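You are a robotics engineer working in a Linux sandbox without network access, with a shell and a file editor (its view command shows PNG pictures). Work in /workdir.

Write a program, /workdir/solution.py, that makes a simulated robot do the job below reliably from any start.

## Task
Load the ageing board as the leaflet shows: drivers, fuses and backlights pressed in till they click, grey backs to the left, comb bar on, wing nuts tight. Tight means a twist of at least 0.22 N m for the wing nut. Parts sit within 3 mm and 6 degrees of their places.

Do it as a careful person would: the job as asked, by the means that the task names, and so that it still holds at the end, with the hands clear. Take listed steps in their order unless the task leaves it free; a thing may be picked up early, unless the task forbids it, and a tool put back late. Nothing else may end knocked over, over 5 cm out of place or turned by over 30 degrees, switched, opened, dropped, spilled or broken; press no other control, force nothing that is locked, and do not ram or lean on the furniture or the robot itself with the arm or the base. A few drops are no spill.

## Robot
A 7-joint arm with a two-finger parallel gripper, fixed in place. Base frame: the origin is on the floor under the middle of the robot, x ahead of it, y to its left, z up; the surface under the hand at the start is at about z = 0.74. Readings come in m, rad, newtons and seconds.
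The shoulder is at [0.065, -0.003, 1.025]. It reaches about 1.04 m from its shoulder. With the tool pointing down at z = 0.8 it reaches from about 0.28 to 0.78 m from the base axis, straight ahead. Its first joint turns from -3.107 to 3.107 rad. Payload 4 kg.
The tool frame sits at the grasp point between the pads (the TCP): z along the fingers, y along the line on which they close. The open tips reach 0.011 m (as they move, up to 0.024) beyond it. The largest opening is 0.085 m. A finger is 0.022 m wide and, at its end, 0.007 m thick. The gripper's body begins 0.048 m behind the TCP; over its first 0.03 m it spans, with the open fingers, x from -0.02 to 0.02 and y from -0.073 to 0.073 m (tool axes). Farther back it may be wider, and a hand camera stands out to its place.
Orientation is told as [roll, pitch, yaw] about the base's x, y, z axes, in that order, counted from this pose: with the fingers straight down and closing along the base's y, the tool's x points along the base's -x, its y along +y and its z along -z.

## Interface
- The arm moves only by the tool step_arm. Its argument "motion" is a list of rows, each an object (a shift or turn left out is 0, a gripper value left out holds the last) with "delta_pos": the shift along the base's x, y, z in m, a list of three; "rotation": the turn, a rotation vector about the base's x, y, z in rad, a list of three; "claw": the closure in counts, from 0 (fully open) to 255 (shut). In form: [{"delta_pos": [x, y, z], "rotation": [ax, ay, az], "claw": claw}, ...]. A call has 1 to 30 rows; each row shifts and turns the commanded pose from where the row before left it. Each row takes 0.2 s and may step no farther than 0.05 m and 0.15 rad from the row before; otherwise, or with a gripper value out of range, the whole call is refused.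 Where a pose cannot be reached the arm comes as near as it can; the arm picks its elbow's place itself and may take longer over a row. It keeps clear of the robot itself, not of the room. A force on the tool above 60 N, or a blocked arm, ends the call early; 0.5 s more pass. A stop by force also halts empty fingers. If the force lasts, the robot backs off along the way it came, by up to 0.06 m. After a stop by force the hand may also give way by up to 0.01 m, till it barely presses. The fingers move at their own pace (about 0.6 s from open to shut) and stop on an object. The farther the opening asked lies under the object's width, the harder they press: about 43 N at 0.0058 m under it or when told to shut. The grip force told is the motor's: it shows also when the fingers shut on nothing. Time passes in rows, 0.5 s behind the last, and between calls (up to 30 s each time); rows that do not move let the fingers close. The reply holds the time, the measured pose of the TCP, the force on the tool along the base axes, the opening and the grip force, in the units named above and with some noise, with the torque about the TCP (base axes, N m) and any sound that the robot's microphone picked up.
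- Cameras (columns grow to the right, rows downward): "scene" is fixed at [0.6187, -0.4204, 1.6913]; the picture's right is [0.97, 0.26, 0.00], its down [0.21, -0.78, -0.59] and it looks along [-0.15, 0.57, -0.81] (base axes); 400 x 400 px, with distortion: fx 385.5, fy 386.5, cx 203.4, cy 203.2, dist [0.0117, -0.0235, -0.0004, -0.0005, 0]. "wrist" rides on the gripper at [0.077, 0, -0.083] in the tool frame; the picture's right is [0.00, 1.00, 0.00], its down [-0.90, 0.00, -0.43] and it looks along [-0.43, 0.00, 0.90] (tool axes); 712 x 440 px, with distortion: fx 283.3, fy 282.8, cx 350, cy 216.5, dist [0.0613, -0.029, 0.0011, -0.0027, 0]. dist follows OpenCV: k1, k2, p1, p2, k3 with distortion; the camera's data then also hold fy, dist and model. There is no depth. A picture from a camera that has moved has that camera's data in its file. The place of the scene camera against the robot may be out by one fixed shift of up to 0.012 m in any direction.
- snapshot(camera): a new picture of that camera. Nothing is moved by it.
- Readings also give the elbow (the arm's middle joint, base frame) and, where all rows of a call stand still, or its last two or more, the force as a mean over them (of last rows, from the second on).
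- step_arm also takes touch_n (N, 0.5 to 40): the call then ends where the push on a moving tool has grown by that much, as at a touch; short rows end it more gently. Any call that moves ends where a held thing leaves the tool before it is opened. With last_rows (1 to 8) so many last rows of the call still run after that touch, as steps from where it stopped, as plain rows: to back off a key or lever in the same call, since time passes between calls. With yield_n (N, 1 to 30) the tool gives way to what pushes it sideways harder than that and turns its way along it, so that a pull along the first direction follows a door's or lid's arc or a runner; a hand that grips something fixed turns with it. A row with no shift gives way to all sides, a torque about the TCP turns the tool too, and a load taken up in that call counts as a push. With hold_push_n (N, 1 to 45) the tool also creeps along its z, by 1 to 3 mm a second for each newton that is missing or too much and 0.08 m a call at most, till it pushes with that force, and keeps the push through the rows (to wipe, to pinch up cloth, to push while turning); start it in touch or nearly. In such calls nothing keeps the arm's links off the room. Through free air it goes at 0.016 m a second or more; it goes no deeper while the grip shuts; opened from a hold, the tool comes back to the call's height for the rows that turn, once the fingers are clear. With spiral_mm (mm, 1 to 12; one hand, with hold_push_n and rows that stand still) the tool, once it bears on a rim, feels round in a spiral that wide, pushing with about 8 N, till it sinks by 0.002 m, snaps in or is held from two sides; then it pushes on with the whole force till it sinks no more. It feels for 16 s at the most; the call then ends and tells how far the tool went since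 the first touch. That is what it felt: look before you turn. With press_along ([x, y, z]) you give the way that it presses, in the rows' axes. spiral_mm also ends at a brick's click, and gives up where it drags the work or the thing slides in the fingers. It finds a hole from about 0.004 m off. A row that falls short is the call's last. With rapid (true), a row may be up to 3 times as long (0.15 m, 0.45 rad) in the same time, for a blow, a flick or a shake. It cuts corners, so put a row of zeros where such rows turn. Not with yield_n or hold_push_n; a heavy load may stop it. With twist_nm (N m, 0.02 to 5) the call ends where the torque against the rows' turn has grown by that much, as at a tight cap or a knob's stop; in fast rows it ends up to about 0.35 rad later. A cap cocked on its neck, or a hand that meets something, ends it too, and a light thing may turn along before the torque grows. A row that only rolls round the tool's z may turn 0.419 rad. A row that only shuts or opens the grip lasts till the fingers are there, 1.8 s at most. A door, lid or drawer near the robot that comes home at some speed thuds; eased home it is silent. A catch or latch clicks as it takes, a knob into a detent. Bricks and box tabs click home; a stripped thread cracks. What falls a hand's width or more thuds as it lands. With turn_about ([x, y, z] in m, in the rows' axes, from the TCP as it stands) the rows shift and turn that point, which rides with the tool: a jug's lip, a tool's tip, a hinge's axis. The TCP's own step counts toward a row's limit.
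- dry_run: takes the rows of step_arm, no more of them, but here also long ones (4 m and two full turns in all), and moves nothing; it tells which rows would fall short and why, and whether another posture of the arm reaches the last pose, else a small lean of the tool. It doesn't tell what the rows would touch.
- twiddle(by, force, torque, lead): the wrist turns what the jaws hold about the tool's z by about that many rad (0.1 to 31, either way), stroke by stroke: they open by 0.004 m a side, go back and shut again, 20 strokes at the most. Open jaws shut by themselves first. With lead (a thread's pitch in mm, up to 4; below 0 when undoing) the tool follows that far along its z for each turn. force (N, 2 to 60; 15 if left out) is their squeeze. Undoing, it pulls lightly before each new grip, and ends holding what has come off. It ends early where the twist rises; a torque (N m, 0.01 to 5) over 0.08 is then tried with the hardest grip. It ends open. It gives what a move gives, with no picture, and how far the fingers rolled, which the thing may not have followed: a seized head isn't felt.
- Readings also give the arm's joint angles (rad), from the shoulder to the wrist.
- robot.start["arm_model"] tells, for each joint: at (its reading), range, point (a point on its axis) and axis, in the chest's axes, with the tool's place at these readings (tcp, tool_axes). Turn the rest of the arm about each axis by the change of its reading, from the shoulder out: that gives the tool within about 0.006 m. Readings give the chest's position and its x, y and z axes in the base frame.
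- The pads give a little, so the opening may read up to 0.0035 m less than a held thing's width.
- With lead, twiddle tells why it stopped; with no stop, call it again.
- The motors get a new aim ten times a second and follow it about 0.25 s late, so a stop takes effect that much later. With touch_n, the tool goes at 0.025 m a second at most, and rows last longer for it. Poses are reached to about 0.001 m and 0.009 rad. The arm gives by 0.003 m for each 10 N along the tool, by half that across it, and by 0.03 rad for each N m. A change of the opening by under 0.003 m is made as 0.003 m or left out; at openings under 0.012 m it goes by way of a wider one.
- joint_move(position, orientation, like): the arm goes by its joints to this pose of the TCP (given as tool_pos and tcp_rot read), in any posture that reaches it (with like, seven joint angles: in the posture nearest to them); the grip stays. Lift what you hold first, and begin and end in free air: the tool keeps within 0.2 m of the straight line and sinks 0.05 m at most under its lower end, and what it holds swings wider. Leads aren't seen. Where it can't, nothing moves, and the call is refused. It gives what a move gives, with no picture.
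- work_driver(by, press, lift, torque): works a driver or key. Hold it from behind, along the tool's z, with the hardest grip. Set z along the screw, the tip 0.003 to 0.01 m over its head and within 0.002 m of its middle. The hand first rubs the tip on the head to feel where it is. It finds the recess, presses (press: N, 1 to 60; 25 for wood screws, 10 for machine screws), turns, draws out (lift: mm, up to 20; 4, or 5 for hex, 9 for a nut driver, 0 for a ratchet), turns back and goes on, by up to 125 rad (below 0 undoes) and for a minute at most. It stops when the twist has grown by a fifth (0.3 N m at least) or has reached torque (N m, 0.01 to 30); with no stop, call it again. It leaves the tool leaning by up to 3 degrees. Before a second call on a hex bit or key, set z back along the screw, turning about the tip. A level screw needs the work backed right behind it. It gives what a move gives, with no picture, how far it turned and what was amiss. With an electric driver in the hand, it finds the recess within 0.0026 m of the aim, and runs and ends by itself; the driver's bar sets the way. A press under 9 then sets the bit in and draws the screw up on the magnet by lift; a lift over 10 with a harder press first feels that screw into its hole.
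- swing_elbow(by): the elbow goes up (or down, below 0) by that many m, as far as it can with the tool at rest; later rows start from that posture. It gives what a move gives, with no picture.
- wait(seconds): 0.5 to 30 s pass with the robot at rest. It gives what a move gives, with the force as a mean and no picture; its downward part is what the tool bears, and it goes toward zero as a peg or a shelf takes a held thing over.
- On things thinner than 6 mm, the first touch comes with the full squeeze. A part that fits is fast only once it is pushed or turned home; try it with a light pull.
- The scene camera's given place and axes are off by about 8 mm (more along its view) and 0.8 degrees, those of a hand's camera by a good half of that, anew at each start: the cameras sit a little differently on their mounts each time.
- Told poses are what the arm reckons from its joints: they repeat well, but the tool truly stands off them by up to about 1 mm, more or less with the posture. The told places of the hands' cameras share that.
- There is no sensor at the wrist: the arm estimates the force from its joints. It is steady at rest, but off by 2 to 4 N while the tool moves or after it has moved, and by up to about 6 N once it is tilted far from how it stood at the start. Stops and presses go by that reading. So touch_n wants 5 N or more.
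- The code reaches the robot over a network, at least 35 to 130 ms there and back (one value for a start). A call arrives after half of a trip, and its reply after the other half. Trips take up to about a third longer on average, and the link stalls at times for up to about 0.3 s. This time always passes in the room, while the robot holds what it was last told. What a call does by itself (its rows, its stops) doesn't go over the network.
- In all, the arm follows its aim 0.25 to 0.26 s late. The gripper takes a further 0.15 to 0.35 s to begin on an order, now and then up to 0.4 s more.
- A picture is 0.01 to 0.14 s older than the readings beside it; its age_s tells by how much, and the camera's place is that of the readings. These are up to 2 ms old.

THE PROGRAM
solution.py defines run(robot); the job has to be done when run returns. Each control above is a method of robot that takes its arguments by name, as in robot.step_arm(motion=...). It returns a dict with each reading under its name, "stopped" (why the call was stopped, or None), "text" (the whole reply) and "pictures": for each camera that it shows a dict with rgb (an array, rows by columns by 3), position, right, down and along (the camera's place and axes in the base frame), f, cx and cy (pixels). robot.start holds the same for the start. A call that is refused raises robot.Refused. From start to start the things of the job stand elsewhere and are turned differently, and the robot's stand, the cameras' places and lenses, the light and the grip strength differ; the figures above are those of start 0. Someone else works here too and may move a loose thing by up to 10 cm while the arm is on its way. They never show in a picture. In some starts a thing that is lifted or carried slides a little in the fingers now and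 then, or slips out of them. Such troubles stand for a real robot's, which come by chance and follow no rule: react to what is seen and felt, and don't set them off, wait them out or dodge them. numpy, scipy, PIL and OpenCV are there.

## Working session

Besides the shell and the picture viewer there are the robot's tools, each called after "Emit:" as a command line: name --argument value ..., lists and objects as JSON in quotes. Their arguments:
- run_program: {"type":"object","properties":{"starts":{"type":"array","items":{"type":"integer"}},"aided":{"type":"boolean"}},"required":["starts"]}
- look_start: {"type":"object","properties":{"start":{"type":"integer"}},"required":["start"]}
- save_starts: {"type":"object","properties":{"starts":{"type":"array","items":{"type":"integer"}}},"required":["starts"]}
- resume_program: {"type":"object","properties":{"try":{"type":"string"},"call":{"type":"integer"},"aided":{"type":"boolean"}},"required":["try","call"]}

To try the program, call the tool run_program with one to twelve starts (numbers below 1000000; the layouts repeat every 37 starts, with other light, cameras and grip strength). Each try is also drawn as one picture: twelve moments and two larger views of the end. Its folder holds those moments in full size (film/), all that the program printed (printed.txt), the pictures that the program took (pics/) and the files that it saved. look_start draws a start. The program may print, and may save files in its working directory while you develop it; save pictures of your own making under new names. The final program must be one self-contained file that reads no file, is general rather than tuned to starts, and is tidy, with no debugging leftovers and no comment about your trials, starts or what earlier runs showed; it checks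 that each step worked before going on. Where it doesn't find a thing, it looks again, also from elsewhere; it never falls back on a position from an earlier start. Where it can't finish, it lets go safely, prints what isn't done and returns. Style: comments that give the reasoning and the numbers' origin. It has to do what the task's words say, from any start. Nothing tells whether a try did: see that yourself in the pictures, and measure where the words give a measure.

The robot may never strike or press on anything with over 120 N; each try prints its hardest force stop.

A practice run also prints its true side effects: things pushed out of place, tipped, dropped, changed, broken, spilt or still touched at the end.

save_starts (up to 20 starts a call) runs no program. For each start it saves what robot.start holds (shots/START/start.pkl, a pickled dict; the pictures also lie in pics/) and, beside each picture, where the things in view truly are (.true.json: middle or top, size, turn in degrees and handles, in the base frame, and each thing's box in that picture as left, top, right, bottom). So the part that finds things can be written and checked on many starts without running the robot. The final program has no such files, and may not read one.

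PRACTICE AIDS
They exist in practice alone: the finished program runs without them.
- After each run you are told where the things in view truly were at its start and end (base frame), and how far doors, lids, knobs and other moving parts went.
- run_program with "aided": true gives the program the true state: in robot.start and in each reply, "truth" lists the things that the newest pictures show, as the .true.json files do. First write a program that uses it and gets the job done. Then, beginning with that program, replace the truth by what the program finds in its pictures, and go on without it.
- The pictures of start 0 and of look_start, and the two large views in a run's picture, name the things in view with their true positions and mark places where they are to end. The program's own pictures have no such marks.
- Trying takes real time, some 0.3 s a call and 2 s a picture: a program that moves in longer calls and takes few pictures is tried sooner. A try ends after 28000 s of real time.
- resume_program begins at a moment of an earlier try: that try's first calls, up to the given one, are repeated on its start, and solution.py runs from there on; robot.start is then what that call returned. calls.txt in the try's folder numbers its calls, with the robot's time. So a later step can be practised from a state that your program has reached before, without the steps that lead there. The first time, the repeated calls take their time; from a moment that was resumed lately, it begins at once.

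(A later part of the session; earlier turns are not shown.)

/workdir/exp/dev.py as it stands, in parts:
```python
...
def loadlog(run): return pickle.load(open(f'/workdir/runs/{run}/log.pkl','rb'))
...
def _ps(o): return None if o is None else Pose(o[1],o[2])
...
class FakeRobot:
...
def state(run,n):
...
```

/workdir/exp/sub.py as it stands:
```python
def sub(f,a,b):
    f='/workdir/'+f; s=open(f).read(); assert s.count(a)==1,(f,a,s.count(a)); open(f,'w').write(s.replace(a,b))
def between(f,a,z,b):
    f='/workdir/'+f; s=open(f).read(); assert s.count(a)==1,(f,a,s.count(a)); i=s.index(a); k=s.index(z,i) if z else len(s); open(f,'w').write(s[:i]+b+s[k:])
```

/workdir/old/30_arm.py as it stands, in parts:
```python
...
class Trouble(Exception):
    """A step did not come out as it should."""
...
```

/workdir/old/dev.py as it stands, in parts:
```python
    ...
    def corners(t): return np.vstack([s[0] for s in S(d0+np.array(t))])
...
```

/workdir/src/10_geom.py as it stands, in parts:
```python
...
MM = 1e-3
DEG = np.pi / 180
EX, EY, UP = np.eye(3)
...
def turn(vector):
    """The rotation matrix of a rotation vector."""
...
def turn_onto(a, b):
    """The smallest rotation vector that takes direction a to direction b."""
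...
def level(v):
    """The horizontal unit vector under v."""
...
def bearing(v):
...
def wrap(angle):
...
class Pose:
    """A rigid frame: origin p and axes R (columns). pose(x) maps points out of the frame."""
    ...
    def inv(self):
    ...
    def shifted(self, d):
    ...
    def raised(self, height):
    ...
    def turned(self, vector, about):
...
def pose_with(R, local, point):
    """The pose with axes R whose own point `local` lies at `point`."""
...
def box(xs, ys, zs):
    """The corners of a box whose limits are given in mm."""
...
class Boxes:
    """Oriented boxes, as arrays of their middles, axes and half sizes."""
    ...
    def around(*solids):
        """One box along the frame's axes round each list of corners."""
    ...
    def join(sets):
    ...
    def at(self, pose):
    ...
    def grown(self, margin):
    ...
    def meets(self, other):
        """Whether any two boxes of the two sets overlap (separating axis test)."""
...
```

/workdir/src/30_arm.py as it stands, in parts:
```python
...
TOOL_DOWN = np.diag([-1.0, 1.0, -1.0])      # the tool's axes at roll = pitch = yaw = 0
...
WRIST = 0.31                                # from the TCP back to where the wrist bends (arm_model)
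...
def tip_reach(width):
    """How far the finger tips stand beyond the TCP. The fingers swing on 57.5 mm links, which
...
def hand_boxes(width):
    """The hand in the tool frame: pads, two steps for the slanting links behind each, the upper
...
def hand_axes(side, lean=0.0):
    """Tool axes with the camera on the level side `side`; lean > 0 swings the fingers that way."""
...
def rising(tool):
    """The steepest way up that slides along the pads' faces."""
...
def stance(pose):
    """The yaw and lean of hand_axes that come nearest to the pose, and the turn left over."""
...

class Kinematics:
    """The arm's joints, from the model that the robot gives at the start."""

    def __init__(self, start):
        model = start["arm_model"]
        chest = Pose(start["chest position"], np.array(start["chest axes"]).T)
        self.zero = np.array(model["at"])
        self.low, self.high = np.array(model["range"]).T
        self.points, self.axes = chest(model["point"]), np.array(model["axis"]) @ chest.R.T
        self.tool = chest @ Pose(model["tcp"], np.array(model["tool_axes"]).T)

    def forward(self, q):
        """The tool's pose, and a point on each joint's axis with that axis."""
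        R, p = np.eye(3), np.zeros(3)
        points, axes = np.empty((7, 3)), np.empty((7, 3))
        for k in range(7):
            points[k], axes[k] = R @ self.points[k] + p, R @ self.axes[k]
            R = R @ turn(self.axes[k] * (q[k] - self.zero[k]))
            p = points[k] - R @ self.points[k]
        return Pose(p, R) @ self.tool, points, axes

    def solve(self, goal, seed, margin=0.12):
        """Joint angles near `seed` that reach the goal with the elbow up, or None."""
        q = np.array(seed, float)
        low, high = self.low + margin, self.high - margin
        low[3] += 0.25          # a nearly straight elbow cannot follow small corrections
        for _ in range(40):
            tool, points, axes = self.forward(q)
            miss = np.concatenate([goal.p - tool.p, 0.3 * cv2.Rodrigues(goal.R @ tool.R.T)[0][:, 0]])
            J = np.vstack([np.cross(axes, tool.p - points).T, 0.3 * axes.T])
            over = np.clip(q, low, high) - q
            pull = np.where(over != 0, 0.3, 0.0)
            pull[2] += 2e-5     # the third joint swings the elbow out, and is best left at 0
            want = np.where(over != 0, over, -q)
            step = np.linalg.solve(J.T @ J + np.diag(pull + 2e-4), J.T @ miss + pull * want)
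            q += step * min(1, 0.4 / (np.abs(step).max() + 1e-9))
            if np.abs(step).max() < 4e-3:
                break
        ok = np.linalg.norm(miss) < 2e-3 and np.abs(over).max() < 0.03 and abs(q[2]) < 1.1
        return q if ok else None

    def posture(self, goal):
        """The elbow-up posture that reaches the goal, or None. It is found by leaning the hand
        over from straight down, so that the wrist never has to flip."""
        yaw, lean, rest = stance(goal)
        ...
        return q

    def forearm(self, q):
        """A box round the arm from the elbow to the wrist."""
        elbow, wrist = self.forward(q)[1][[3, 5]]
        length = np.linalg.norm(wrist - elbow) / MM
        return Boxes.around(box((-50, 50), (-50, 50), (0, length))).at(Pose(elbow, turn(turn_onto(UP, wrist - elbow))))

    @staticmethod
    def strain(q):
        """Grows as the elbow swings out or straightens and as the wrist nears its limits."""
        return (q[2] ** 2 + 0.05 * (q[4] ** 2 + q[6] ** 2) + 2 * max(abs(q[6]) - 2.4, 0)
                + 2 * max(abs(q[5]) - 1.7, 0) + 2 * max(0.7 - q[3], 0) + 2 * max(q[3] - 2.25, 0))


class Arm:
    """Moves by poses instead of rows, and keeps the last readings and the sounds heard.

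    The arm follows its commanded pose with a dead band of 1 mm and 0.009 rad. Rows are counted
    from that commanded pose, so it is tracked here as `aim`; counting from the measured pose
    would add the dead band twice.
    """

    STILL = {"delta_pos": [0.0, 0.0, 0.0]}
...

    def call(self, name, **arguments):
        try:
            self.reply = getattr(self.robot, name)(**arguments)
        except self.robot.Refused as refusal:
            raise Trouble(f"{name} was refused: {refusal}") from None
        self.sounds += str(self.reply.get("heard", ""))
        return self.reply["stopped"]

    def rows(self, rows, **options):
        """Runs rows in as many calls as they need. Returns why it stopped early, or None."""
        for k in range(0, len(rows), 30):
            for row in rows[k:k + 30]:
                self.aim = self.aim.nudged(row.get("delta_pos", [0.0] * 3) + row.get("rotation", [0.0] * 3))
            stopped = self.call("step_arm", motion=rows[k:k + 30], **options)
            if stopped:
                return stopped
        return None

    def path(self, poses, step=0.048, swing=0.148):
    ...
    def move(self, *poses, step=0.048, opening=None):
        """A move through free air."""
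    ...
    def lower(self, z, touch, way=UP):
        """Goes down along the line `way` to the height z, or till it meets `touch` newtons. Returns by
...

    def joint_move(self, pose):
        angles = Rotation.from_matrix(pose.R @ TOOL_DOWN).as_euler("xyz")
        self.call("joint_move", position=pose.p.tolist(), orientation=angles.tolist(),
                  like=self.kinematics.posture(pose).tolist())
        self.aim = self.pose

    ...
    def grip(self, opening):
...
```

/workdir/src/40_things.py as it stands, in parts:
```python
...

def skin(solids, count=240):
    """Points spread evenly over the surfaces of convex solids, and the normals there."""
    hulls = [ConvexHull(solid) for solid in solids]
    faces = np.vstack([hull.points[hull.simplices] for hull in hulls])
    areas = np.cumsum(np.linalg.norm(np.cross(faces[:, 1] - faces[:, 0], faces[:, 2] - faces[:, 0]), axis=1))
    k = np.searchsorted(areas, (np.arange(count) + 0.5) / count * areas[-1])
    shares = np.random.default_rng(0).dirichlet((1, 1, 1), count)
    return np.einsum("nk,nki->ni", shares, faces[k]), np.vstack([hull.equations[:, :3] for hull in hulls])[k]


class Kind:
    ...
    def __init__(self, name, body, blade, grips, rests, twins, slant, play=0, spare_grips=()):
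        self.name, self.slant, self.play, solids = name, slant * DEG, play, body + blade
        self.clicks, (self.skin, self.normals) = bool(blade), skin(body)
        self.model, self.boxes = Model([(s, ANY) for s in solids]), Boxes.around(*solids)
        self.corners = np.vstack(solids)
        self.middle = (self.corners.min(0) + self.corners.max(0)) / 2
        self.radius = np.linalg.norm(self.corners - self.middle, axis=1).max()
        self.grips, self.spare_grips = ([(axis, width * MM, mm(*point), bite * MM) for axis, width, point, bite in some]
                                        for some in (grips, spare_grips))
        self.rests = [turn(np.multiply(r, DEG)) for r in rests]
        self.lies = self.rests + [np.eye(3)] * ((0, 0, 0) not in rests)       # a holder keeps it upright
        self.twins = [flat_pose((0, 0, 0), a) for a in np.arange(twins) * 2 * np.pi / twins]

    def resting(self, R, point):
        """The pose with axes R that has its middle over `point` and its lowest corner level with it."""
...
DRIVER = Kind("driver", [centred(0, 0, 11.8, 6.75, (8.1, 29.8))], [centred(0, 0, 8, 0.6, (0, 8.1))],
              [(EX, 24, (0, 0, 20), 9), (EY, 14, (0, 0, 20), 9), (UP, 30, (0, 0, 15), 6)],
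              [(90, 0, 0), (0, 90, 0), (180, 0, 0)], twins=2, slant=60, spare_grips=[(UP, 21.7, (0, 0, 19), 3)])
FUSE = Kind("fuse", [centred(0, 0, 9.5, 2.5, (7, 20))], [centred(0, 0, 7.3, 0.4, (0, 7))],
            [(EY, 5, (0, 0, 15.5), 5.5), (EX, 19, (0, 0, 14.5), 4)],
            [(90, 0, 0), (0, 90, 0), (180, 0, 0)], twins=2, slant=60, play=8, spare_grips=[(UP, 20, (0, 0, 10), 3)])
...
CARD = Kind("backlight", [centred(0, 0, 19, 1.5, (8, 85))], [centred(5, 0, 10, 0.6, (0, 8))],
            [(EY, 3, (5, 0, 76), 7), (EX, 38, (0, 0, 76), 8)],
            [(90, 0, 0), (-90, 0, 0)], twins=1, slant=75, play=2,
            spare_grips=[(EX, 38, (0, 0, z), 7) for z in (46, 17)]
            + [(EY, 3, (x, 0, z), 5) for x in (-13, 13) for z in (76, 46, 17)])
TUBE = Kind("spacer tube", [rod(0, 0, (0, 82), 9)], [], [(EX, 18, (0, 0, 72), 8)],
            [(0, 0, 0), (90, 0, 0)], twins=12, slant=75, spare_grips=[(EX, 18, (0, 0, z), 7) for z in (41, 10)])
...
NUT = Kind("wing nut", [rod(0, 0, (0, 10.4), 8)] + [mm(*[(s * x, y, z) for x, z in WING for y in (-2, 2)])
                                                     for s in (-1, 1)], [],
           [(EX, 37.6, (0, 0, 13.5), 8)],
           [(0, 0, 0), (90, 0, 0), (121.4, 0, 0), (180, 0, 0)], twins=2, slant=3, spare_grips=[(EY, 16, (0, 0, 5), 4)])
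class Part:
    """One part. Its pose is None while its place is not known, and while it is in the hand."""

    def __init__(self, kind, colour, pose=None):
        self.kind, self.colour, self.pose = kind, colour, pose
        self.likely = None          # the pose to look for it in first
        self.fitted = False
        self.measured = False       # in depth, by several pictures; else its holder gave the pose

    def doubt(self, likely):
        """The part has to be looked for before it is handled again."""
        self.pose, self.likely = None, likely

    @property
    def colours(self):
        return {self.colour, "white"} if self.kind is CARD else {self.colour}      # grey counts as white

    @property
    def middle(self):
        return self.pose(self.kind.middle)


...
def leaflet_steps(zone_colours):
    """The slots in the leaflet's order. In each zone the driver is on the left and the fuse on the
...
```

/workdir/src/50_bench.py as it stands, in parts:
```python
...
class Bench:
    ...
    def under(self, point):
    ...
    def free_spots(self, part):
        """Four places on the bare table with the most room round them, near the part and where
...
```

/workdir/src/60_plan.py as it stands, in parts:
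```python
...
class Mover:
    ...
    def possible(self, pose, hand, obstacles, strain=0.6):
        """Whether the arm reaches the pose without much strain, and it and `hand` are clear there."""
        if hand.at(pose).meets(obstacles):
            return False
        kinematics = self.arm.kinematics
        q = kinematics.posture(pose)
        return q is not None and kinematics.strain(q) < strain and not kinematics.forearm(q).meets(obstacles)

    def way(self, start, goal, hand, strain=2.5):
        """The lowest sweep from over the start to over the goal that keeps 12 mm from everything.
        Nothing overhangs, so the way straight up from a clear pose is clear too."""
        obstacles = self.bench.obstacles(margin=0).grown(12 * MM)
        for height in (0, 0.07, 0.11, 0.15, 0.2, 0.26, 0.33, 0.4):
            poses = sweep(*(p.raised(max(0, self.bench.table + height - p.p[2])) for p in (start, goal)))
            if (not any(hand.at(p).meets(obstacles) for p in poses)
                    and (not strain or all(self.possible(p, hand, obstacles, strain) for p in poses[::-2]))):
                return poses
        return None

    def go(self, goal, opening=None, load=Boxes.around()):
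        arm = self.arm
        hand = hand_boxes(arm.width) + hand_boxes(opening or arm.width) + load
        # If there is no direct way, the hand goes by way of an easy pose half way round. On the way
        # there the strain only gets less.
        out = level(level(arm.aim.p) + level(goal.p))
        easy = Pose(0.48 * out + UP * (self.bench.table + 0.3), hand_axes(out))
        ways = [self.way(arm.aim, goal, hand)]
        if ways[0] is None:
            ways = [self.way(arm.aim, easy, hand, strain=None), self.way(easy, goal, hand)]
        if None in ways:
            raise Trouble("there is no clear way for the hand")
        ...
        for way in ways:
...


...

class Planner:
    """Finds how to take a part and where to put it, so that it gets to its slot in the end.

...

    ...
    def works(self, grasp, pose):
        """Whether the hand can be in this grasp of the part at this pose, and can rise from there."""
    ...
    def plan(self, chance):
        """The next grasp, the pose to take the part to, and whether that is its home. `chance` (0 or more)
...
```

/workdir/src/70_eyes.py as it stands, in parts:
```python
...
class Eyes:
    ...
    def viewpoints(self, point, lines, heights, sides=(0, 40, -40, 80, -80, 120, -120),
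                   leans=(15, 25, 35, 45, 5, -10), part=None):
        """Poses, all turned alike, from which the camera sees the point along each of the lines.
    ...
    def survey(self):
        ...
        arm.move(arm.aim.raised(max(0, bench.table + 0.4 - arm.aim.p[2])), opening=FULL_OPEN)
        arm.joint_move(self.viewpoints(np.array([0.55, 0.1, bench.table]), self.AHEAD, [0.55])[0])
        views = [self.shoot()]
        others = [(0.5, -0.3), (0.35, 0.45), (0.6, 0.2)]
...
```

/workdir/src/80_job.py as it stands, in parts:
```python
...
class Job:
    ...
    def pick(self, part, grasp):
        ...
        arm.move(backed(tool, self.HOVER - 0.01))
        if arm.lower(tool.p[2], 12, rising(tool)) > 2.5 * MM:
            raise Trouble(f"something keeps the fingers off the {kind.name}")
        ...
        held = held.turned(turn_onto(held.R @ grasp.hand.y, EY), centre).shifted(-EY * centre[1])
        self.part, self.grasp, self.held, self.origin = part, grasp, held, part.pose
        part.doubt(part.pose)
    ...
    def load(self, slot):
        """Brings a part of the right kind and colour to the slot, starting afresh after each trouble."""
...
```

```bash
cd /workdir && cp -r src old/src_024
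python - <<'E'
import pickle,glob,numpy as np
for f in sorted(glob.glob('/workdir/shots/*/start.pkl'))[:24]:
    s=pickle.load(open(f,'rb')); P=np.array(s['arm_model']['point'])
    print(f.split('/')[-2],s['chest position'],np.abs(np.array(s['chest axes'])-np.eye(3)).max().round(4),P[0],P[1],np.linalg.norm(P[3]-P[1]).round(4),np.linalg.norm(P[5]-P[3]).round(4),np.linalg.norm(P[5]-s['arm_model']['tcp']).round(4))
E
cat exp/t22.py | head -40
```

```text
0 [-0.0001, -0.0001, 1.0249] 0.0 [ 0.06    0.     -0.1284] [ 0.0647 -0.0026  0.    ] 0.4208 0.3144 0.3095
1 [-0.0, -0.0, 1.0248] 0.0 [ 0.06    0.     -0.1284] [ 0.0639 -0.0037  0.    ] 0.4207 0.3145 0.3095
10 [-0.0, -0.0002, 1.0248] 0.0 [ 0.06    0.     -0.1284] [0.0554 0.0027 0.    ] 0.4208 0.3144 0.3095
11 [-0.0001, 0.0001, 1.0251] 0.0 [ 0.06    0.     -0.1284] [ 0.0653 -0.001   0.    ] 0.4207 0.3144 0.3095
12 [0.0001, 0.0001, 1.0248] 0.0 [ 0.06    0.     -0.1284] [ 0.0587 -0.0052  0.    ] 0.4208 0.3144 0.3095
13 [-0.0001, -0.0001, 1.0249] 0.0 [ 0.06    0.     -0.1284] [ 0.0653 -0.0011  0.    ] 0.4207 0.3144 0.3095
14 [0.0, 0.0001, 1.0249] 0.0 [ 0.06    0.     -0.1284] [ 0.0587 -0.0052  0.    ] 0.4208 0.3144 0.3095
15 [-0.0002, -0.0001, 1.025] 0.0 [ 0.06    0.     -0.1284] [ 0.0632 -0.0043  0.    ] 0.4207 0.3144 0.3095
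16 [-0.0002, 0.0001, 1.0247] 0.0 [ 0.06    0.     -0.1284] [ 0.0641 -0.0034  0.    ] 0.4208 0.3144 0.3095
17 [0.0, 0.0002, 1.0248] 0.0 [ 0.06    0.     -0.1284] [ 0.065  -0.0019  0.    ] 0.4207 0.3144 0.3095
18 [-0.0001, -0.0, 1.0247] 0.0 [ 0.06    0.     -0.1284] [ 0.0616 -0.0051  0.    ] 0.4207 0.3145 0.3095
19 [-0.0001, -0.0001, 1.0247] 0.0 [ 0.06    0.     -0.1284] [ 0.0619 -0.005   0.    ] 0.4208 0.3145 0.3095
2 [0.0002, -0.0002, 1.0249] 0.0004 [ 0.06    0.     -0.1284] [ 0.0598 -0.0054  0.    ] 0.4208 0.3144 0.3095
20 [-0.0, -0.0, 1.0247] 0.0 [ 0.06    0.     -0.1284] [ 0.0626 -0.0047  0.    ] 0.4208 0.3143 0.3095
21 [0.0, -0.0001, 1.0248] 0.0 [ 0.06    0.     -0.1284] [ 0.0633 -0.0042  0.    ] 0.4207 0.3144 0.3095
22 [-0.0, -0.0001, 1.0247] 0.0004 [ 0.06    0.     -0.1284] [ 0.0551 -0.0022  0.    ] 0.4207 0.3145 0.3095
23 [-0.0001, 0.0002, 1.0247] 0.0 [ 0.06    0.     -0.1284] [ 0.0653 -0.0005  0.    ] 0.4208 0.3144 0.3095
3 [-0.0, 0.0, 1.0247] 0.0 [ 0.06    0.     -0.1284] [ 0.065  -0.0021  0.    ] 0.4207 0.3145 0.3095
4 [0.0, -0.0001, 1.0247] 0.0 [ 0.06    0.     -0.1284] [ 0.0645 -0.003   0.    ] 0.4207 0.3145 0.3095
5 [-0.0, -0.0, 1.025] 0.0 [ 0.06    0.     -0.1284] [ 0.0653 -0.0009  0.    ] 0.4208 0.3144 0.3095
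6 [0.0002, -0.0, 1.0246] 0.0004 [ 0.06    0.     -0.1284] [ 0.0577 -0.0048  0.    ] 0.4207 0.3144 0.3095
7 [-0.0001, 0.0002, 1.0248] 0.0 [ 0.06    0.     -0.1284] [ 0.0622 -0.0049  0.    ] 0.4207 0.3144 0.3095
8 [0.0001, 0.0001, 1.0249] 0.0 [ 0.06    0.     -0.1284] [ 0.0572 -0.0046  0.    ] 0.4208 0.3144 0.3095
9 [0.0001, 0.0001, 1.0247] 0.0 [ 0.06    0.     -0.1284] [ 0.0648 -0.0023  0.    ] 0.4207 0.3144 0.3095
exec(open('/workdir/exp/dev.py').read())
def show(r,p):
    if not r: return None
    g,end,ish=r; a=p.pose@g.hand; b=end@g.hand
    return 'w=%.0f c=%.1f pick yaw %.0f lean %.0f roll %.0f -> %s lean %.0f hand %s'%(g.width*1e3,g.cost,wrap(stance(a)[0]-bearing(a.p))/DEG,stance(a)[1]/DEG,np.arcsin(a.y[2])/DEG,'HOME' if ish else 'stage',stance(b)[1]/DEG,(g.hand.p*1e3).round(1))
if __name__=='__main__':
  for run,col in (('022_start2','white'),('022_start5','green'),('022_start6','green')):
    L=loadlog(run); j=state(run,L[-1]['n']); b=j.bench
    p=[p for p in b.parts if p.kind is DRIVER and p.colour==col][0]
    ns=[e['n'] for e in L]; views=[view_of(run,n) for n in ns[-3:]]
    import re
    l=[l for l in open(f'/workdir/runs/{run}/log.txt') if 'revisit driver' in l][-1]; x=[float(t) for t in re.findall(r'-?\d+\.\d*',l)]
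    p.pose=Pose(np.array(x[:3])*MM,Rotation.from_euler('ZYX',x[3:6],degrees=True).as_matrix())
    slot=[s for s in leaflet_steps(b.zone_colours) if s.kind is DRIVER and s.colour==col][0]
    t=time.time(); print(run,show(Planner(j.mover,p,b.board@slot.pose).plan(0),p),time.time()-t)
  run='022_start22'; ns=[e['n'] for e in loadlog(run)]; k=ns.index(287); j=state(run,287); b=j.bench
  p=[p for p in b.parts if p.kind is FUSE and p.pose is None][0]; p.likely=Pose([.4435,-.4564,.7444],turn(UP*-88*DEG))
  views=[view_of(run,n) for n in ns[k:k+3]]; t=time.time()
  for sc,pose,o in j.eyes.sightings(views,p,p.likely(FUSE.middle)): print('%.2f'%sc,pp(pose),tdiff(views[0],FUSE,pose)[0],pose.tilt/DEG,time.time()-t)
  b.enter(p,pose); slot=leaflet_steps(b.zone_colours)[4]
  t=time.time(); print(run,show(Planner(j.mover,p,b.board@slot.pose).plan(0),p),time.time()-t)
  P=Planner(j.mover,p,b.board@slot.pose)
  for ms in (False,True):
    G=Grasps(FUSE,p.pose,b.under(p.middle)[2],ms)
    import collections
    print(ms,len(G),collections.Counter((round(g.width*1e3),P.works(g,p.pose),not (hand_boxes(g.opening)+hand_boxes(g.width)).at(p.pose@g.hand).meets(P.obstacles)) for g in G))
  print(b.specks[span(b.specks-p.middle)<0.04]*1e3)
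```

```bash
cd /workdir && cat > /tmp/e.py <<'E'
exec(open('/workdir/exp/sub.py').read())
between('src/30_arm.py','class Kinematics:','class Arm:','''class Kinematics:
    """The arm's joint angles with the elbow at its highest, where the third joint is at 0."""

    def __init__(self, start):
        chest = Pose(start["chest position"], np.array(start["chest axes"]).T)
        first, shoulder, _, elbow, _, wrist, _ = chest(start["arm_model"]["point"])
        self.shoulder = np.append(first[:2], shoulder[2])
        self.upper, self.lower = np.linalg.norm(elbow - shoulder), np.linalg.norm(wrist - elbow)

    def angles(self, p, R):
        """The seven angles for a tool pose, or for arrays of poses; NaN where the arm is too short."""
        x, y, z = np.moveaxis(p - WRIST * R[..., 2] - self.shoulder, -1, 0)
        bend = (x * x + y * y + z * z - self.upper ** 2 - self.lower ** 2) / (2 * self.upper * self.lower)
        q1, q4 = np.arctan2(y, x), np.arccos(np.where(np.abs(bend) < 1, bend, np.nan))
        q2 = np.arctan2(np.hypot(x, y), z) - np.arctan2(self.lower * np.sin(q4), self.upper + self.lower * np.cos(q4))
        # The last three joints are the Euler angles of the tool in a frame whose z is the forearm.
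        forearm = Rotation.from_euler("ZY", np.nan_to_num(np.stack([q1, q2 + q4], -1))).as_matrix()
        M = forearm.swapaxes(-1, -2) @ R
        return np.stack([q1, q2, 0 * q1, q4, -np.arctan2(M[..., 1, 2], M[..., 0, 2]),
                         np.arccos(np.clip(M[..., 2, 2], -1, 1)), np.arctan2(M[..., 2, 1], M[..., 2, 0])], -1)

    def strain(self, p, R):
        """Grows as the joints near their ends, and is infinite at them. A nearly straight elbow cannot
        follow small corrections, and a nearly straight wrist may flip over."""
        q = self.angles(p, R)[..., 3:]
        outside = np.abs(q - [1.475, 0, 1.1, 0]) - [0.775, 1.6, 0.6, 2.4]       # of the ranges that are easy
        strain = 0.05 * (q[..., 1] ** 2 + q[..., 3] ** 2) + np.maximum(outside, 0) @ [2, 2, 3, 2]
        return np.where((outside < [0.2, 0.5, 0.25, 0.5]).all(-1), strain, np.inf)

    def forearm(self, tool):
        """A box round the arm from the elbow to the wrist."""
        q = self.angles(tool.p, tool.R)
        frame = Pose(tool.p - WRIST * tool.z, turn(UP * q[0]) @ turn(EY * (q[1] + q[3])))
        return Boxes.around(box((-50, 50), (-50, 50), (-self.lower / MM, 0))).at(frame)


''')
E
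python /tmp/e.py; cat > /tmp/t.py <<'E'
exec(open('/workdir/exp/dev.py').read())
K=Kinematics(FakeRobot(8).start)
for run in ('024_start8','023_start8'):
  for e in loadlog(run)[:200]:
    q=np.array(e['q']); t=_ps(e['tool'])
    if abs(q[2])<0.08: print(q.round(2),K.angles(t.p,t.R).round(2),K.strain(t.p,t.R).round(2))
E
python /tmp/t.py | head -14
```

```text
[ 0.16  0.05 -0.05  1.38  0.01  1.45 -0.03] [ 0.21  0.05  0.    1.38  0.01  1.45 -0.03] 0.0
[ 0.57  0.7  -0.05  1.31 -0.14  1.17 -1.33] [ 0.6   0.7   0.    1.31 -0.18  1.17 -1.31] 0.09
[ 0.48  0.52 -0.01  2.09  0.25  0.29 -0.49] [ 0.49  0.52  0.    2.09  0.24  0.29 -0.48] 0.64
[ 0.51  0.62  0.06  1.92 -0.06  0.62 -1.45] [ 0.47  0.62  0.    1.91 -0.    0.62 -1.5 ] 0.11
```

```bash
cd /workdir && cat > /tmp/e.py <<'E'
exec(open('/workdir/exp/sub.py').read())
A='src/30_arm.py'
sub(A,'''    def call(self, name, **arguments):''','''    @property
    def joints(self):
        return np.array(self.reply["joint angles"])

    def call(self, name, **arguments):''')
sub(A,'''            if stopped:
                return stopped
        return None
''','''            if "out of reach" in self.reply["text"]:
                self.aim = self.pose
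                raise Trouble("the arm does not reach")
            if stopped:
                return stopped
        return None
''')
between(A,'    def joint_move(self, pose):','    @staticmethod\n    def claw','''    def raise_elbow(self):
        """Rows let the elbow drift sideways, and in the end the wrist's joints run out of travel."""
        if abs(self.joints[2]) > 0.45 and self.joints[1] > 0.2:
            self.call("swing_elbow", by=0.3)

    @property
    def twisted(self):
        """Whether the wrist has flipped over, which turns its first and last joints by half a turn."""
        return np.abs(self.joints - self.kinematics.angles(self.aim.p, self.aim.R))[4:].max() > 2

    def joint_move(self, pose, like):
        angles = Rotation.from_matrix(pose.R @ TOOL_DOWN).as_euler("xyz")
        self.call("joint_move", position=pose.p.tolist(), orientation=angles.tolist(), like=list(map(float, like)))
        self.aim = self.pose

''')
P='src/60_plan.py'
between(P,'        if hand.at(pose).meets(obstacles):','    def way(','''        kinematics = self.arm.kinematics
        return (kinematics.strain(pose.p, pose.R) < strain
                and not (hand.at(pose) + kinematics.forearm(pose)).meets(obstacles))

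''')
between(P,'    def go(self, goal,','class Planner:','''    def unwind(self):
        """Goes by the joints into an easy posture, high over everything. With the hand leaning
        50 degrees out there the wrist is nearly straight, so it can flip back without a wide swing."""
        arm, out = self.arm, level(self.arm.aim.p)
        with contextlib.suppress(Trouble):      # a twisted arm may not get all the way
            arm.move(arm.aim.raised(max(0, self.bench.table + 0.35 - arm.aim.p[2])))
        pose = Pose(0.7 * out + UP * (self.bench.table + 0.42), hand_axes(out, 50 * DEG))
        arm.joint_move(pose, arm.joints)
        arm.joint_move(pose, arm.kinematics.angles(pose.p, pose.R))

    def go(self, goal, opening=None, load=Boxes.around()):
        arm = self.arm
        arm.raise_elbow()
        if arm.twisted:
            self.unwind()
        hand = hand_boxes(arm.width) + hand_boxes(opening or arm.width) + load
        # If there is no direct way, the hand goes by way of an easy pose half way round. On the way
        # there the strain only gets less.
        out = level(level(arm.aim.p) + level(goal.p))
        easy = Pose(0.48 * out + UP * (self.bench.table + 0.3), hand_axes(out))
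        ways = [self.way(arm.aim, goal, hand)]
        if ways[0] is None:
            ways = [self.way(arm.aim, easy, hand, strain=None), self.way(easy, goal, hand)]
        if None in ways:
            raise Trouble("there is no clear way for the hand")
        # Each leg is a call of its own, since the arm cuts corners within a call.
        for way in ways:
            if way[0].p[2] > arm.aim.p[2] + MM:
                arm.move(way[0])
            for leg in np.array_split(np.arange(1, len(way)), (len(way) + 10) // 12):
                arm.move(*(way[k] for k in leg), opening=opening)
                arm.raise_elbow()
        if arm.aim.p[2] > goal.p[2] + 2 * MM:
            arm.move(goal, step=0.03)


class Grasp(namedtuple("Grasp", "cost hand axis width opening depth")):
    """hand: the tool's pose in the part's frame. axis: the part's direction that closing turns
    square to the pads. opening: of the fingers before and after the grip. depth: how far inside its
    rim the worse pad bears on the part."""

    __hash__ = object.__hash__
    __eq__ = object.__eq__


class Grasps(list):
    """The grasps of a part that rests in one way, with their costs and axes as arrays. Makeshift
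    grasps take it by an end or by its upper edge; they do for getting it out of a tight spot."""

    # With more lean the camera (below 0) or the wrist (above 0) would touch the table.
    LEANS = np.arange(-40, 66, 5) * DEG

    def __init__(self, kind, pose, floor, makeshift=False):
        shifts = list(itertools.product((0, -6, 6, -12, 12), (0, 3, 6, 9))) if makeshift else [(0, 0)]
        for rank, (axis, width, point, bite) in enumerate(kind.grips + kind.spare_grips * makeshift):
            centre = pose(point)
            bite = min(bite, centre[2] - floor - 0.6 * MM)
            for y, square, skew in self.lines(kind, pose, axis):
                wide = np.ptp(kind.corners @ square) if skew else width
                offsets = (kind.shell - point) @ square
                faces = [kind.shell[np.abs(offsets - side * wide / 2) < 0.7 * MM] for side in (1, -1)]
                for lean, share in itertools.product(self.LEANS[::1 + makeshift], (1, 0.7, 0.45)[:3 - 2 * makeshift]):
                    R = hand_axes(np.cross(y, -UP), lean)
                    R = turn(turn_onto(R[:, 1], y)) @ R
                    # A leaning pad (22 mm wide) holds with its lower corner, which goes `bite` deep.
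                    sin = abs(np.sin(lean))
                    x = max(0, 11 * MM - share * bite * sin) * min(1, 2 * sin)
                    reach = (share * bite - (11 * MM - x) * sin) / np.cos(lean)
                    tool = pose_with(R, [-np.sign(lean) * x, 0, tip_reach(wide) - reach], centre)
                    for aside, up in shifts:
                        hand = pose.inv() @ tool.shifted((aside * level(np.cross(y, UP)) + up * rising(tool)) * MM)
                        depth = min(self.depth(hand.inv()(face), wide) for face in faces)
                        if depth > 1.5 * MM and self.clear(kind, hand, wide):
                            cost = (0.8 * min(rank, 2) + 4 * skew ** 2 + 1 - share + (3.5 * MM / depth) ** 2
                                    + 0.08 * abs(aside) + 0.1 * up)
                            self += [Grasp(cost + extra, hand, square, wide, max(wide + gap, 14 * MM), depth)
                                     for extra, gap in ((0, 10 * MM), (0.4, 5.5 * MM))[makeshift:]]
        self.at_home = 0.0      # added to the costs at the slot, once it is known which grasps work there
        self.costs = np.array([grasp.cost for grasp in self])
        self.axes = np.array([grasp.hand.R for grasp in self]).reshape(-1, 3, 3)
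        self.points = np.array([grasp.hand.p for grasp in self]).reshape(-1, 3)

    @staticmethod
    def lines(kind, pose, axis):
        """The lines to close along for a grip, each with the part's direction that ends up on it, and
        how far the part is askew then. A slight tilt is ignored. A part with thin edges that has
        rolled over onto one of them is also taken with level fingers, and friction holds it askew."""
        for own in np.unique(np.round([s * twin.R @ axis for twin in kind.twins for s in (1, -1)], 6) + 0.0, axis=0):
            y = pose.R @ own
            if abs(y[2]) < np.sin(50 * DEG):
                yield y if abs(y[2]) > 0.08 else level(y), own, 0
            if axis is EX and kind in (NUT, CARD, TUBE) and 0.08 < abs(y[2]) < 0.5:
                yield level(y), level(y) @ pose.R, y[2]

    @staticmethod
    def depth(face, width):
        """How far inside a pad's rim the deepest point of a face (tool frame) lies."""
        return np.minimum(11 * MM - np.abs(face[:, 0]), tip_reach(width) - face[:, 2]).max(initial=0)

    @staticmethod
    def clear(kind, hand, width):
        """Whether nothing of the hand but the pads' faces touches the part."""
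        part, boxes = kind.boxes.at(hand.inv()), hand_boxes(width)
        return not boxes[:8].grown(-0.7 * MM * EY).meets(part) and not boxes[8:].meets(part.grown(2 * MM))

    def efforts(self, pose, kinematics):
        """For each grasp of the part at this pose, a quick figure that is least with the fingers down
        and the arm at ease; infinite if out of the question."""
        axes = pose.R @ self.axes
        x, y, z = axes[:, 2].T
        lean, strain = np.arctan2(x, -z), kinematics.strain(pose(self.points), axes) if len(self) else x
        fair = (np.abs(y) < 0.77) & (np.abs(lean - self.LEANS.mean()) < 58 * DEG) & (strain < 0.6)
        return np.where(fair, lean ** 2 + 8 * y ** 2 + 2 * strain, np.inf)


''')
T='src/40_things.py'
sub(T,'def skin(solids, count=240):','def skin(solids, count):')
sub(T,'self.clicks, (self.skin, self.normals) = bool(blade), skin(body)','self.clicks, (self.skin, self.normals), self.shell = bool(blade), skin(body, 240), skin(body, 6000)[0]')
sub(T,'''[(EY, 5, (0, 0, 15.5), 5.5), (EX, 19, (0, 0, 14.5), 4)]''','''[(EY, 5, (0, 0, 15.5), 5.5), (EX, 19, (0, 0, 14.5), 4), (EX, 19, (0, 0, 17.5), 3)]''')
E_='src/70_eyes.py'
sub(E_,'''        arm.joint_move(self.viewpoints(np.array([0.55, 0.1, bench.table]), self.AHEAD, [0.55])[0])
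''','''        high, = self.viewpoints(np.array([0.55, 0.1, bench.table]), self.AHEAD, [0.55])
        arm.joint_move(high, arm.kinematics.angles(high.p, high.R))
''')
J='src/80_job.py'
between(J,'        if arm.lower(tool.p[2], 12, rising(tool)) > 2.5 * MM:','        self.part, self.grasp, self.held, self.origin','''        # For a thin part that lies flat every tenth of a mm counts, so the tips go down till they touch.
        gap = hand_boxes(grasp.opening)[:8].at(tool).corners()[..., 2].min() - self.bench.under(part.middle)[2]
        further = gap + 2 * MM if gap < 3 * MM and grasp.depth < 6 * MM else 0
        if arm.lower(tool.p[2] - further, 7 if further else 12, rising(tool)) > further + 2.5 * MM:
            raise Trouble(f"something keeps the fingers off the {kind.name}")
        arm.grip(0)
        # Closing centres the part between the pads and squares it to them.
        held = arm.pose.inv() @ part.pose
        centre = held(grasp.hand([0, 0, tip_reach(grasp.width)]))
        held = held.turned(turn_onto(held.R @ grasp.axis, EY), centre).shifted(-EY * centre[1])
''')
E
python /tmp/e.py; cat > exp/t26.py <<'E'
# plans for every kind and rest on a free spot
exec(open('/workdir/exp/dev.py').read())
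def show(r,p):
    if not r: return None
    g,end,ish=r; a=p.pose@g.hand; b=end@g.hand
    return 'w=%.0f/%.0f d=%.1f yaw %.0f lean %.0f roll %.0f -> %s yaw %.0f lean %.0f tilt %.0f'%(g.width*1e3,g.opening*1e3,g.depth*1e3,wrap(stance(a)[0]-bearing(a.p))/DEG,stance(a)[1]/DEG,np.arcsin(a.y[2])/DEG,'HOME' if ish else 'stage',wrap(stance(b)[0]-bearing(b.p))/DEG,stance(b)[1]/DEG,end.tilt/DEG)
def setup(run,k):
    """the bench with slots 0..k-1 filled"""
    n=[int(l.split('#')[1].split()[0]) for l in open(f'/workdir/runs/{run}/log.txt').read().split('== white driver')[1].split('\n') if 'picture' in l][0]
    j=state(run,n); b=j.bench; slots=leaflet_steps(b.zone_colours)
    for s in slots[:k+1]:
        p=[p for p in b.parts if (p.kind,p.colour,p.fitted)==(s.kind,s.colour,False)][0]
        if s is not slots[k]: p.pose=b.board@s.pose; p.fitted=True
    return j,p,slots[k]
def chain(j,p,slot):
    out=[]; b=j.bench
    for _ in range(5):
        t=time.time(); r=Planner(j.mover,p,b.board@slot.pose).plan(0); out.append('%s (%.0fs)'%(show(r,p),time.time()-t))
        if not r or r[2]: break
        R=r[1].R
        if p.kind is NUT and r[1].tilt<0.5: R=turn(UP*bearing(r[1].x))
        p.pose=p.kind.resting(R,b.under(r[1](p.kind.middle)))
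    return out
if __name__=='__main__':
  rng=np.random.default_rng(int(sys.argv[2]))
  run=sys.argv[1]
  for k,rests in ((1,DRIVER.rests),(4,FUSE.rests),(10,CARD.rests),(15,TUBE.rests[1:]),(18,NUT.rests+[turn(EX*95*DEG)@turn(UP*20*DEG)])):
    for i,R in enumerate(rests):
        j,p,slot=setup(run,k); b=j.bench
        if p.pose is None: p.pose=Pose([.5,0,.74])
        spot=b.free_spots(p)[0]; p.pose=p.kind.resting(turn(UP*rng.uniform(0,6.28))@R,spot)
        print(p.kind.name,i,' | '.join(chain(j,p,slot)))
E
python exp/t26.py 023_start8 0
```

```text
driver 0 w=24/34 d=10.7 yaw 49 lean -5 roll -0 -> stage yaw 90 lean -5 tilt 90 (1s) | w=24/34 d=9.0 yaw -92 lean 60 roll 0 -> HOME yaw 8 lean -30 tilt 0 (0s)
driver 1 w=14/24 d=11.0 yaw 7 lean -5 roll 0 -> stage yaw 90 lean -5 tilt 90 (1s) | w=14/24 d=11.0 yaw -92 lean 50 roll -0 -> HOME yaw -80 lean -40 tilt 0 (0s)
driver 2 w=14/24 d=11.0 yaw -77 lean 60 roll 0 -> stage yaw -59 lean -30 tilt 90 (1s) | w=14/24 d=11.0 yaw -61 lean 50 roll -0 -> HOME yaw -80 lean -40 tilt 0 (0s)
fuse 0 w=19/29 d=4.4 yaw 8 lean -0 roll 0 -> stage yaw -60 lean -0 tilt 90 (1s) | w=19/29 d=3.2 yaw -62 lean 65 roll -0 -> HOME yaw 12 lean -25 tilt 0 (0s)
fuse 1 w=5/15 d=11.0 yaw 25 lean 0 roll 0 -> stage yaw 25 lean 0 tilt 90 (18s) | w=5/15 d=11.0 yaw 25 lean 0 roll 0 -> stage yaw 25 lean 0 tilt 90 (19s) | w=5/15 d=11.0 yaw 25 lean 0 roll 0 -> stage yaw 25 lean 0 tilt 90 (19s) | w=5/15 d=11.0 yaw 25 lean 0 roll 0 -> stage yaw 25 lean 0 tilt 90 (20s) | w=5/15 d=11.0 yaw 25 lean 0 roll 0 -> stage yaw 25 lean 0 tilt 90 (19s)
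fuse 2 w=5/15 d=11.0 yaw 60 lean -5 roll -0 -> stage yaw 60 lean -5 tilt 180 (33s) | w=5/15 d=11.0 yaw 60 lean -5 roll -0 -> stage yaw 60 lean -5 tilt 180 (34s) | w=5/15 d=11.0 yaw 60 lean -5 roll -0 -> stage yaw 60 lean -5 tilt 180 (34s) | w=5/15 d=11.0 yaw 60 lean -5 roll -0 -> stage yaw 60 lean -5 tilt 180 (34s) | w=5/15 d=11.0 yaw 60 lean -5 roll -0 -> stage yaw 60 lean -5 tilt 180 (32s)
backlight 0 w=38/48 d=2.4 yaw 36 lean 0 roll -0 -> stage yaw 36 lean 0 tilt 90 (3s) | w=38/48 d=2.4 yaw 36 lean 0 roll -0 -> stage yaw 36 lean 0 tilt 90 (3s) | w=38/48 d=2.4 yaw 36 lean 0 roll -0 -> stage yaw 36 lean 0 tilt 90 (3s) | w=38/48 d=2.4 yaw 36 lean 0 roll -0 -> stage yaw 36 lean 0 tilt 90 (3s) | w=38/48 d=2.4 yaw 36 lean 0 roll -0 -> stage yaw 36 lean 0 tilt 90 (3s)
backlight 1 w=38/48 d=2.4 yaw 86 lean 0 roll 0 -> stage yaw 86 lean 0 tilt 90 (3s) | w=38/48 d=2.4 yaw 86 lean 0 roll 0 -> stage yaw 86 lean 0 tilt 90 (3s) | w=38/48 d=2.4 yaw 86 lean 0 roll 0 -> stage yaw 86 lean 0 tilt 90 (3s) | w=38/48 d=2.4 yaw 86 lean 0 roll 0 -> stage yaw 86 lean 0 tilt 90 (3s) | w=38/48 d=2.4 yaw 86 lean 0 roll 0 -> stage yaw 86 lean 0 tilt 90 (3s)
spacer tube 0 w=18/28 d=10.2 yaw 15 lean -0 roll 0 -> stage yaw 58 lean -0 tilt 90 (16s) | w=18/28 d=7.7 yaw 57 lean -20 roll -0 -> stage yaw 92 lean 70 tilt 0 (4s) | w=18/28 d=11.0 yaw 0 lean 0 roll 0 -> HOME yaw -4 lean -0 tilt 0 (0s)
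wing nut 0 w=38/48 d=10.7 yaw 76 lean 0 roll 0 -> HOME yaw -4 lean -0 tilt 0 (0s)
wing nut 1 w=38/48 d=3.7 yaw 34 lean 40 roll 0 -> stage yaw -58 lean -38 tilt 12 (1s) | w=38/48 d=10.7 yaw -60 lean 0 roll 0 -> HOME yaw -4 lean -0 tilt 0 (0s)
wing nut 2 w=38/48 d=6.7 yaw -79 lean -0 roll 0 -> stage yaw 90 lean 0 tilt 121 (20s) | w=38/48 d=4.3 yaw -92 lean 60 roll 0 -> stage yaw 88 lean -37 tilt 24 (1s) | w=38/48 d=10.7 yaw 90 lean 0 roll 0 -> HOME yaw -4 lean -0 tilt 0 (0s)
wing nut 3 w=38/48 d=7.5 yaw 48 lean 0 roll 0 -> stage yaw 48 lean 0 tilt 180 (38s) | w=38/48 d=7.5 yaw 48 lean 0 roll 0 -> stage yaw 48 lean 0 tilt 180 (35s) | w=38/48 d=7.5 yaw 48 lean 0 roll 0 -> stage yaw 48 lean 0 tilt 180 (33s) | w=38/48 d=7.5 yaw 48 lean 0 roll 0 -> stage yaw 48 lean 0 tilt 180 (34s) | w=38/48 d=7.5 yaw 48 lean 0 roll 0 -> stage yaw 48 lean 0 tilt 180 (36s)
wing nut 4 w=37/47 d=3.5 yaw -70 lean -0 roll 0 -> stage yaw -70 lean -0 tilt 95 (2s) | w=37/47 d=3.5 yaw -70 lean -0 roll 0 -> stage yaw -70 lean -0 tilt 95 (2s) | w=37/47 d=3.5 yaw -70 lean -0 roll 0 -> stage yaw -70 lean -0 tilt 95 (2s) | w=37/47 d=3.5 yaw -70 lean -0 roll 0 -> stage yaw -70 lean -0 tilt 95 (2s) | w=37/47 d=3.5 yaw -70 lean -0 roll 0 -> stage yaw -70 lean -0 tilt 95 (3s)
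```

```bash
cd /workdir && cat > exp/t27.py <<'E'
__name__='x'
exec(open('/workdir/exp/t26.py').read())
import collections
def why(P,g,pose):
    tool=pose@g.hand; hand=hand_boxes(g.opening)+hand_boxes(g.width); K=P.mover.arm.kinematics
    hit=[k%12 for k in range(24) if hand[[k]].at(tool).meets(P.obstacles)]
    if hit: return 'hit%s'%sorted({('pad','l1','l2','l3')[h%4] if h<8 else ('body','wrist','cam','cam2')[h-8] for h in hit})
    if K.strain(tool.p,tool.R)>=0.6: return 'strain'
    if K.forearm(tool).meets(P.obstacles): return 'forearm'
    return 'ok' if P.works(g,pose) else 'rise'
def table(run,k,R,ms=False):
    j,p,slot=setup(run,k); b=j.bench
    if p.pose is None: p.pose=Pose([.5,0,.74])
    spot=b.free_spots(p)[0]; home=b.board@slot.pose; p.pose=p.kind.resting(R,spot)
    P=Planner(j.mover,p,home); G=Grasps(p.kind,p.pose,b.table,ms); rows=collections.defaultdict(set)
    for g in G:
        if -g.hand.z[2]<np.cos(p.kind.slant): continue
        a=p.pose@g.hand
        w=collections.Counter(why(P,g,p.kind.resting(turn(UP*y*DEG)@R,spot)) for y in range(0,360,30))
        key=(round(g.width*1e3),round(stance(a)[1]/DEG),round(stance(home@g.hand)[1]/DEG))
        rows[key].add((w['ok'] or str(w.most_common(1)[0][0]),tuple(why(P,g,home@t) for t in p.kind.twins[:2])))
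    for key in sorted(rows): print(key,sorted(rows[key],key=lambda r:-('ok' in r[1]))[:2])
if len(sys.argv)>1: table(sys.argv[1],int(sys.argv[2]),eval(sys.argv[3]))
E
python exp/t27.py 023_start8 10 'CARD.rests[0]'; python exp/t27.py 023_start8 4 'FUSE.rests[1]'
```

```text
(38, -30, 60) [(4, ("hit['body', 'l3', 'pad', 'wrist']",))]
(38, -25, 65) [(5, ("hit['body', 'l3', 'pad', 'wrist']",))]
(38, 25, -65) [(5, ("hit['body', 'cam', 'l3', 'pad', 'wrist']",))]
(38, 30, -60) [(5, ("hit['body', 'cam', 'l3', 'pad', 'wrist']",))]
(38, 60, -30) [(1, ("hit['cam', 'pad']",))]
(38, 65, -25) [('strain', ("hit['cam', 'pad']",))]
(5, -40, 50) [(3, ("hit['l1', 'l2', 'l3', 'pad']", "hit['l1', 'l2', 'l3', 'pad']")), (4, ("hit['l1', 'l2', 'l3', 'pad']", "hit['l1', 'l2', 'l3', 'pad']"))]
(5, -35, 55) [(5, ("hit['l1', 'l2', 'l3', 'pad', 'wrist']", "hit['l1', 'l2', 'l3', 'pad']"))]
(5, 35, -55) [(6, ("hit['cam', 'l1', 'l2', 'l3', 'pad', 'wrist']", "hit['cam', 'l1', 'l2', 'l3', 'pad']"))]
(5, 40, -50) [(3, ("hit['cam', 'l1', 'l2', 'l3', 'pad']", "hit['cam', 'l1', 'l2', 'l3', 'pad']"))]
(5, 45, -45) [(2, ("hit['cam', 'l1', 'l2', 'l3', 'pad']", "hit['cam', 'l1', 'l2', 'l3', 'pad']"))]
(5, 50, -40) [(2, ("hit['cam', 'l1', 'l2', 'l3', 'pad']", "hit['l1', 'l2', 'l3', 'pad']"))]
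(5, 55, -35) [(1, ("hit['cam', 'l1', 'l2', 'l3', 'pad']", "hit['l1', 'l2', 'l3', 'pad']"))]
(5, 60, -30) [(1, ("hit['l1', 'l2', 'pad']", "hit['l1', 'l2', 'pad']"))]
(5, 65, -25) [(1, ("hit['l1', 'l2', 'pad']", "hit['pad']")), (1, ("hit['l1', 'l2', 'pad']", "hit['l1', 'l2', 'pad']"))]
```

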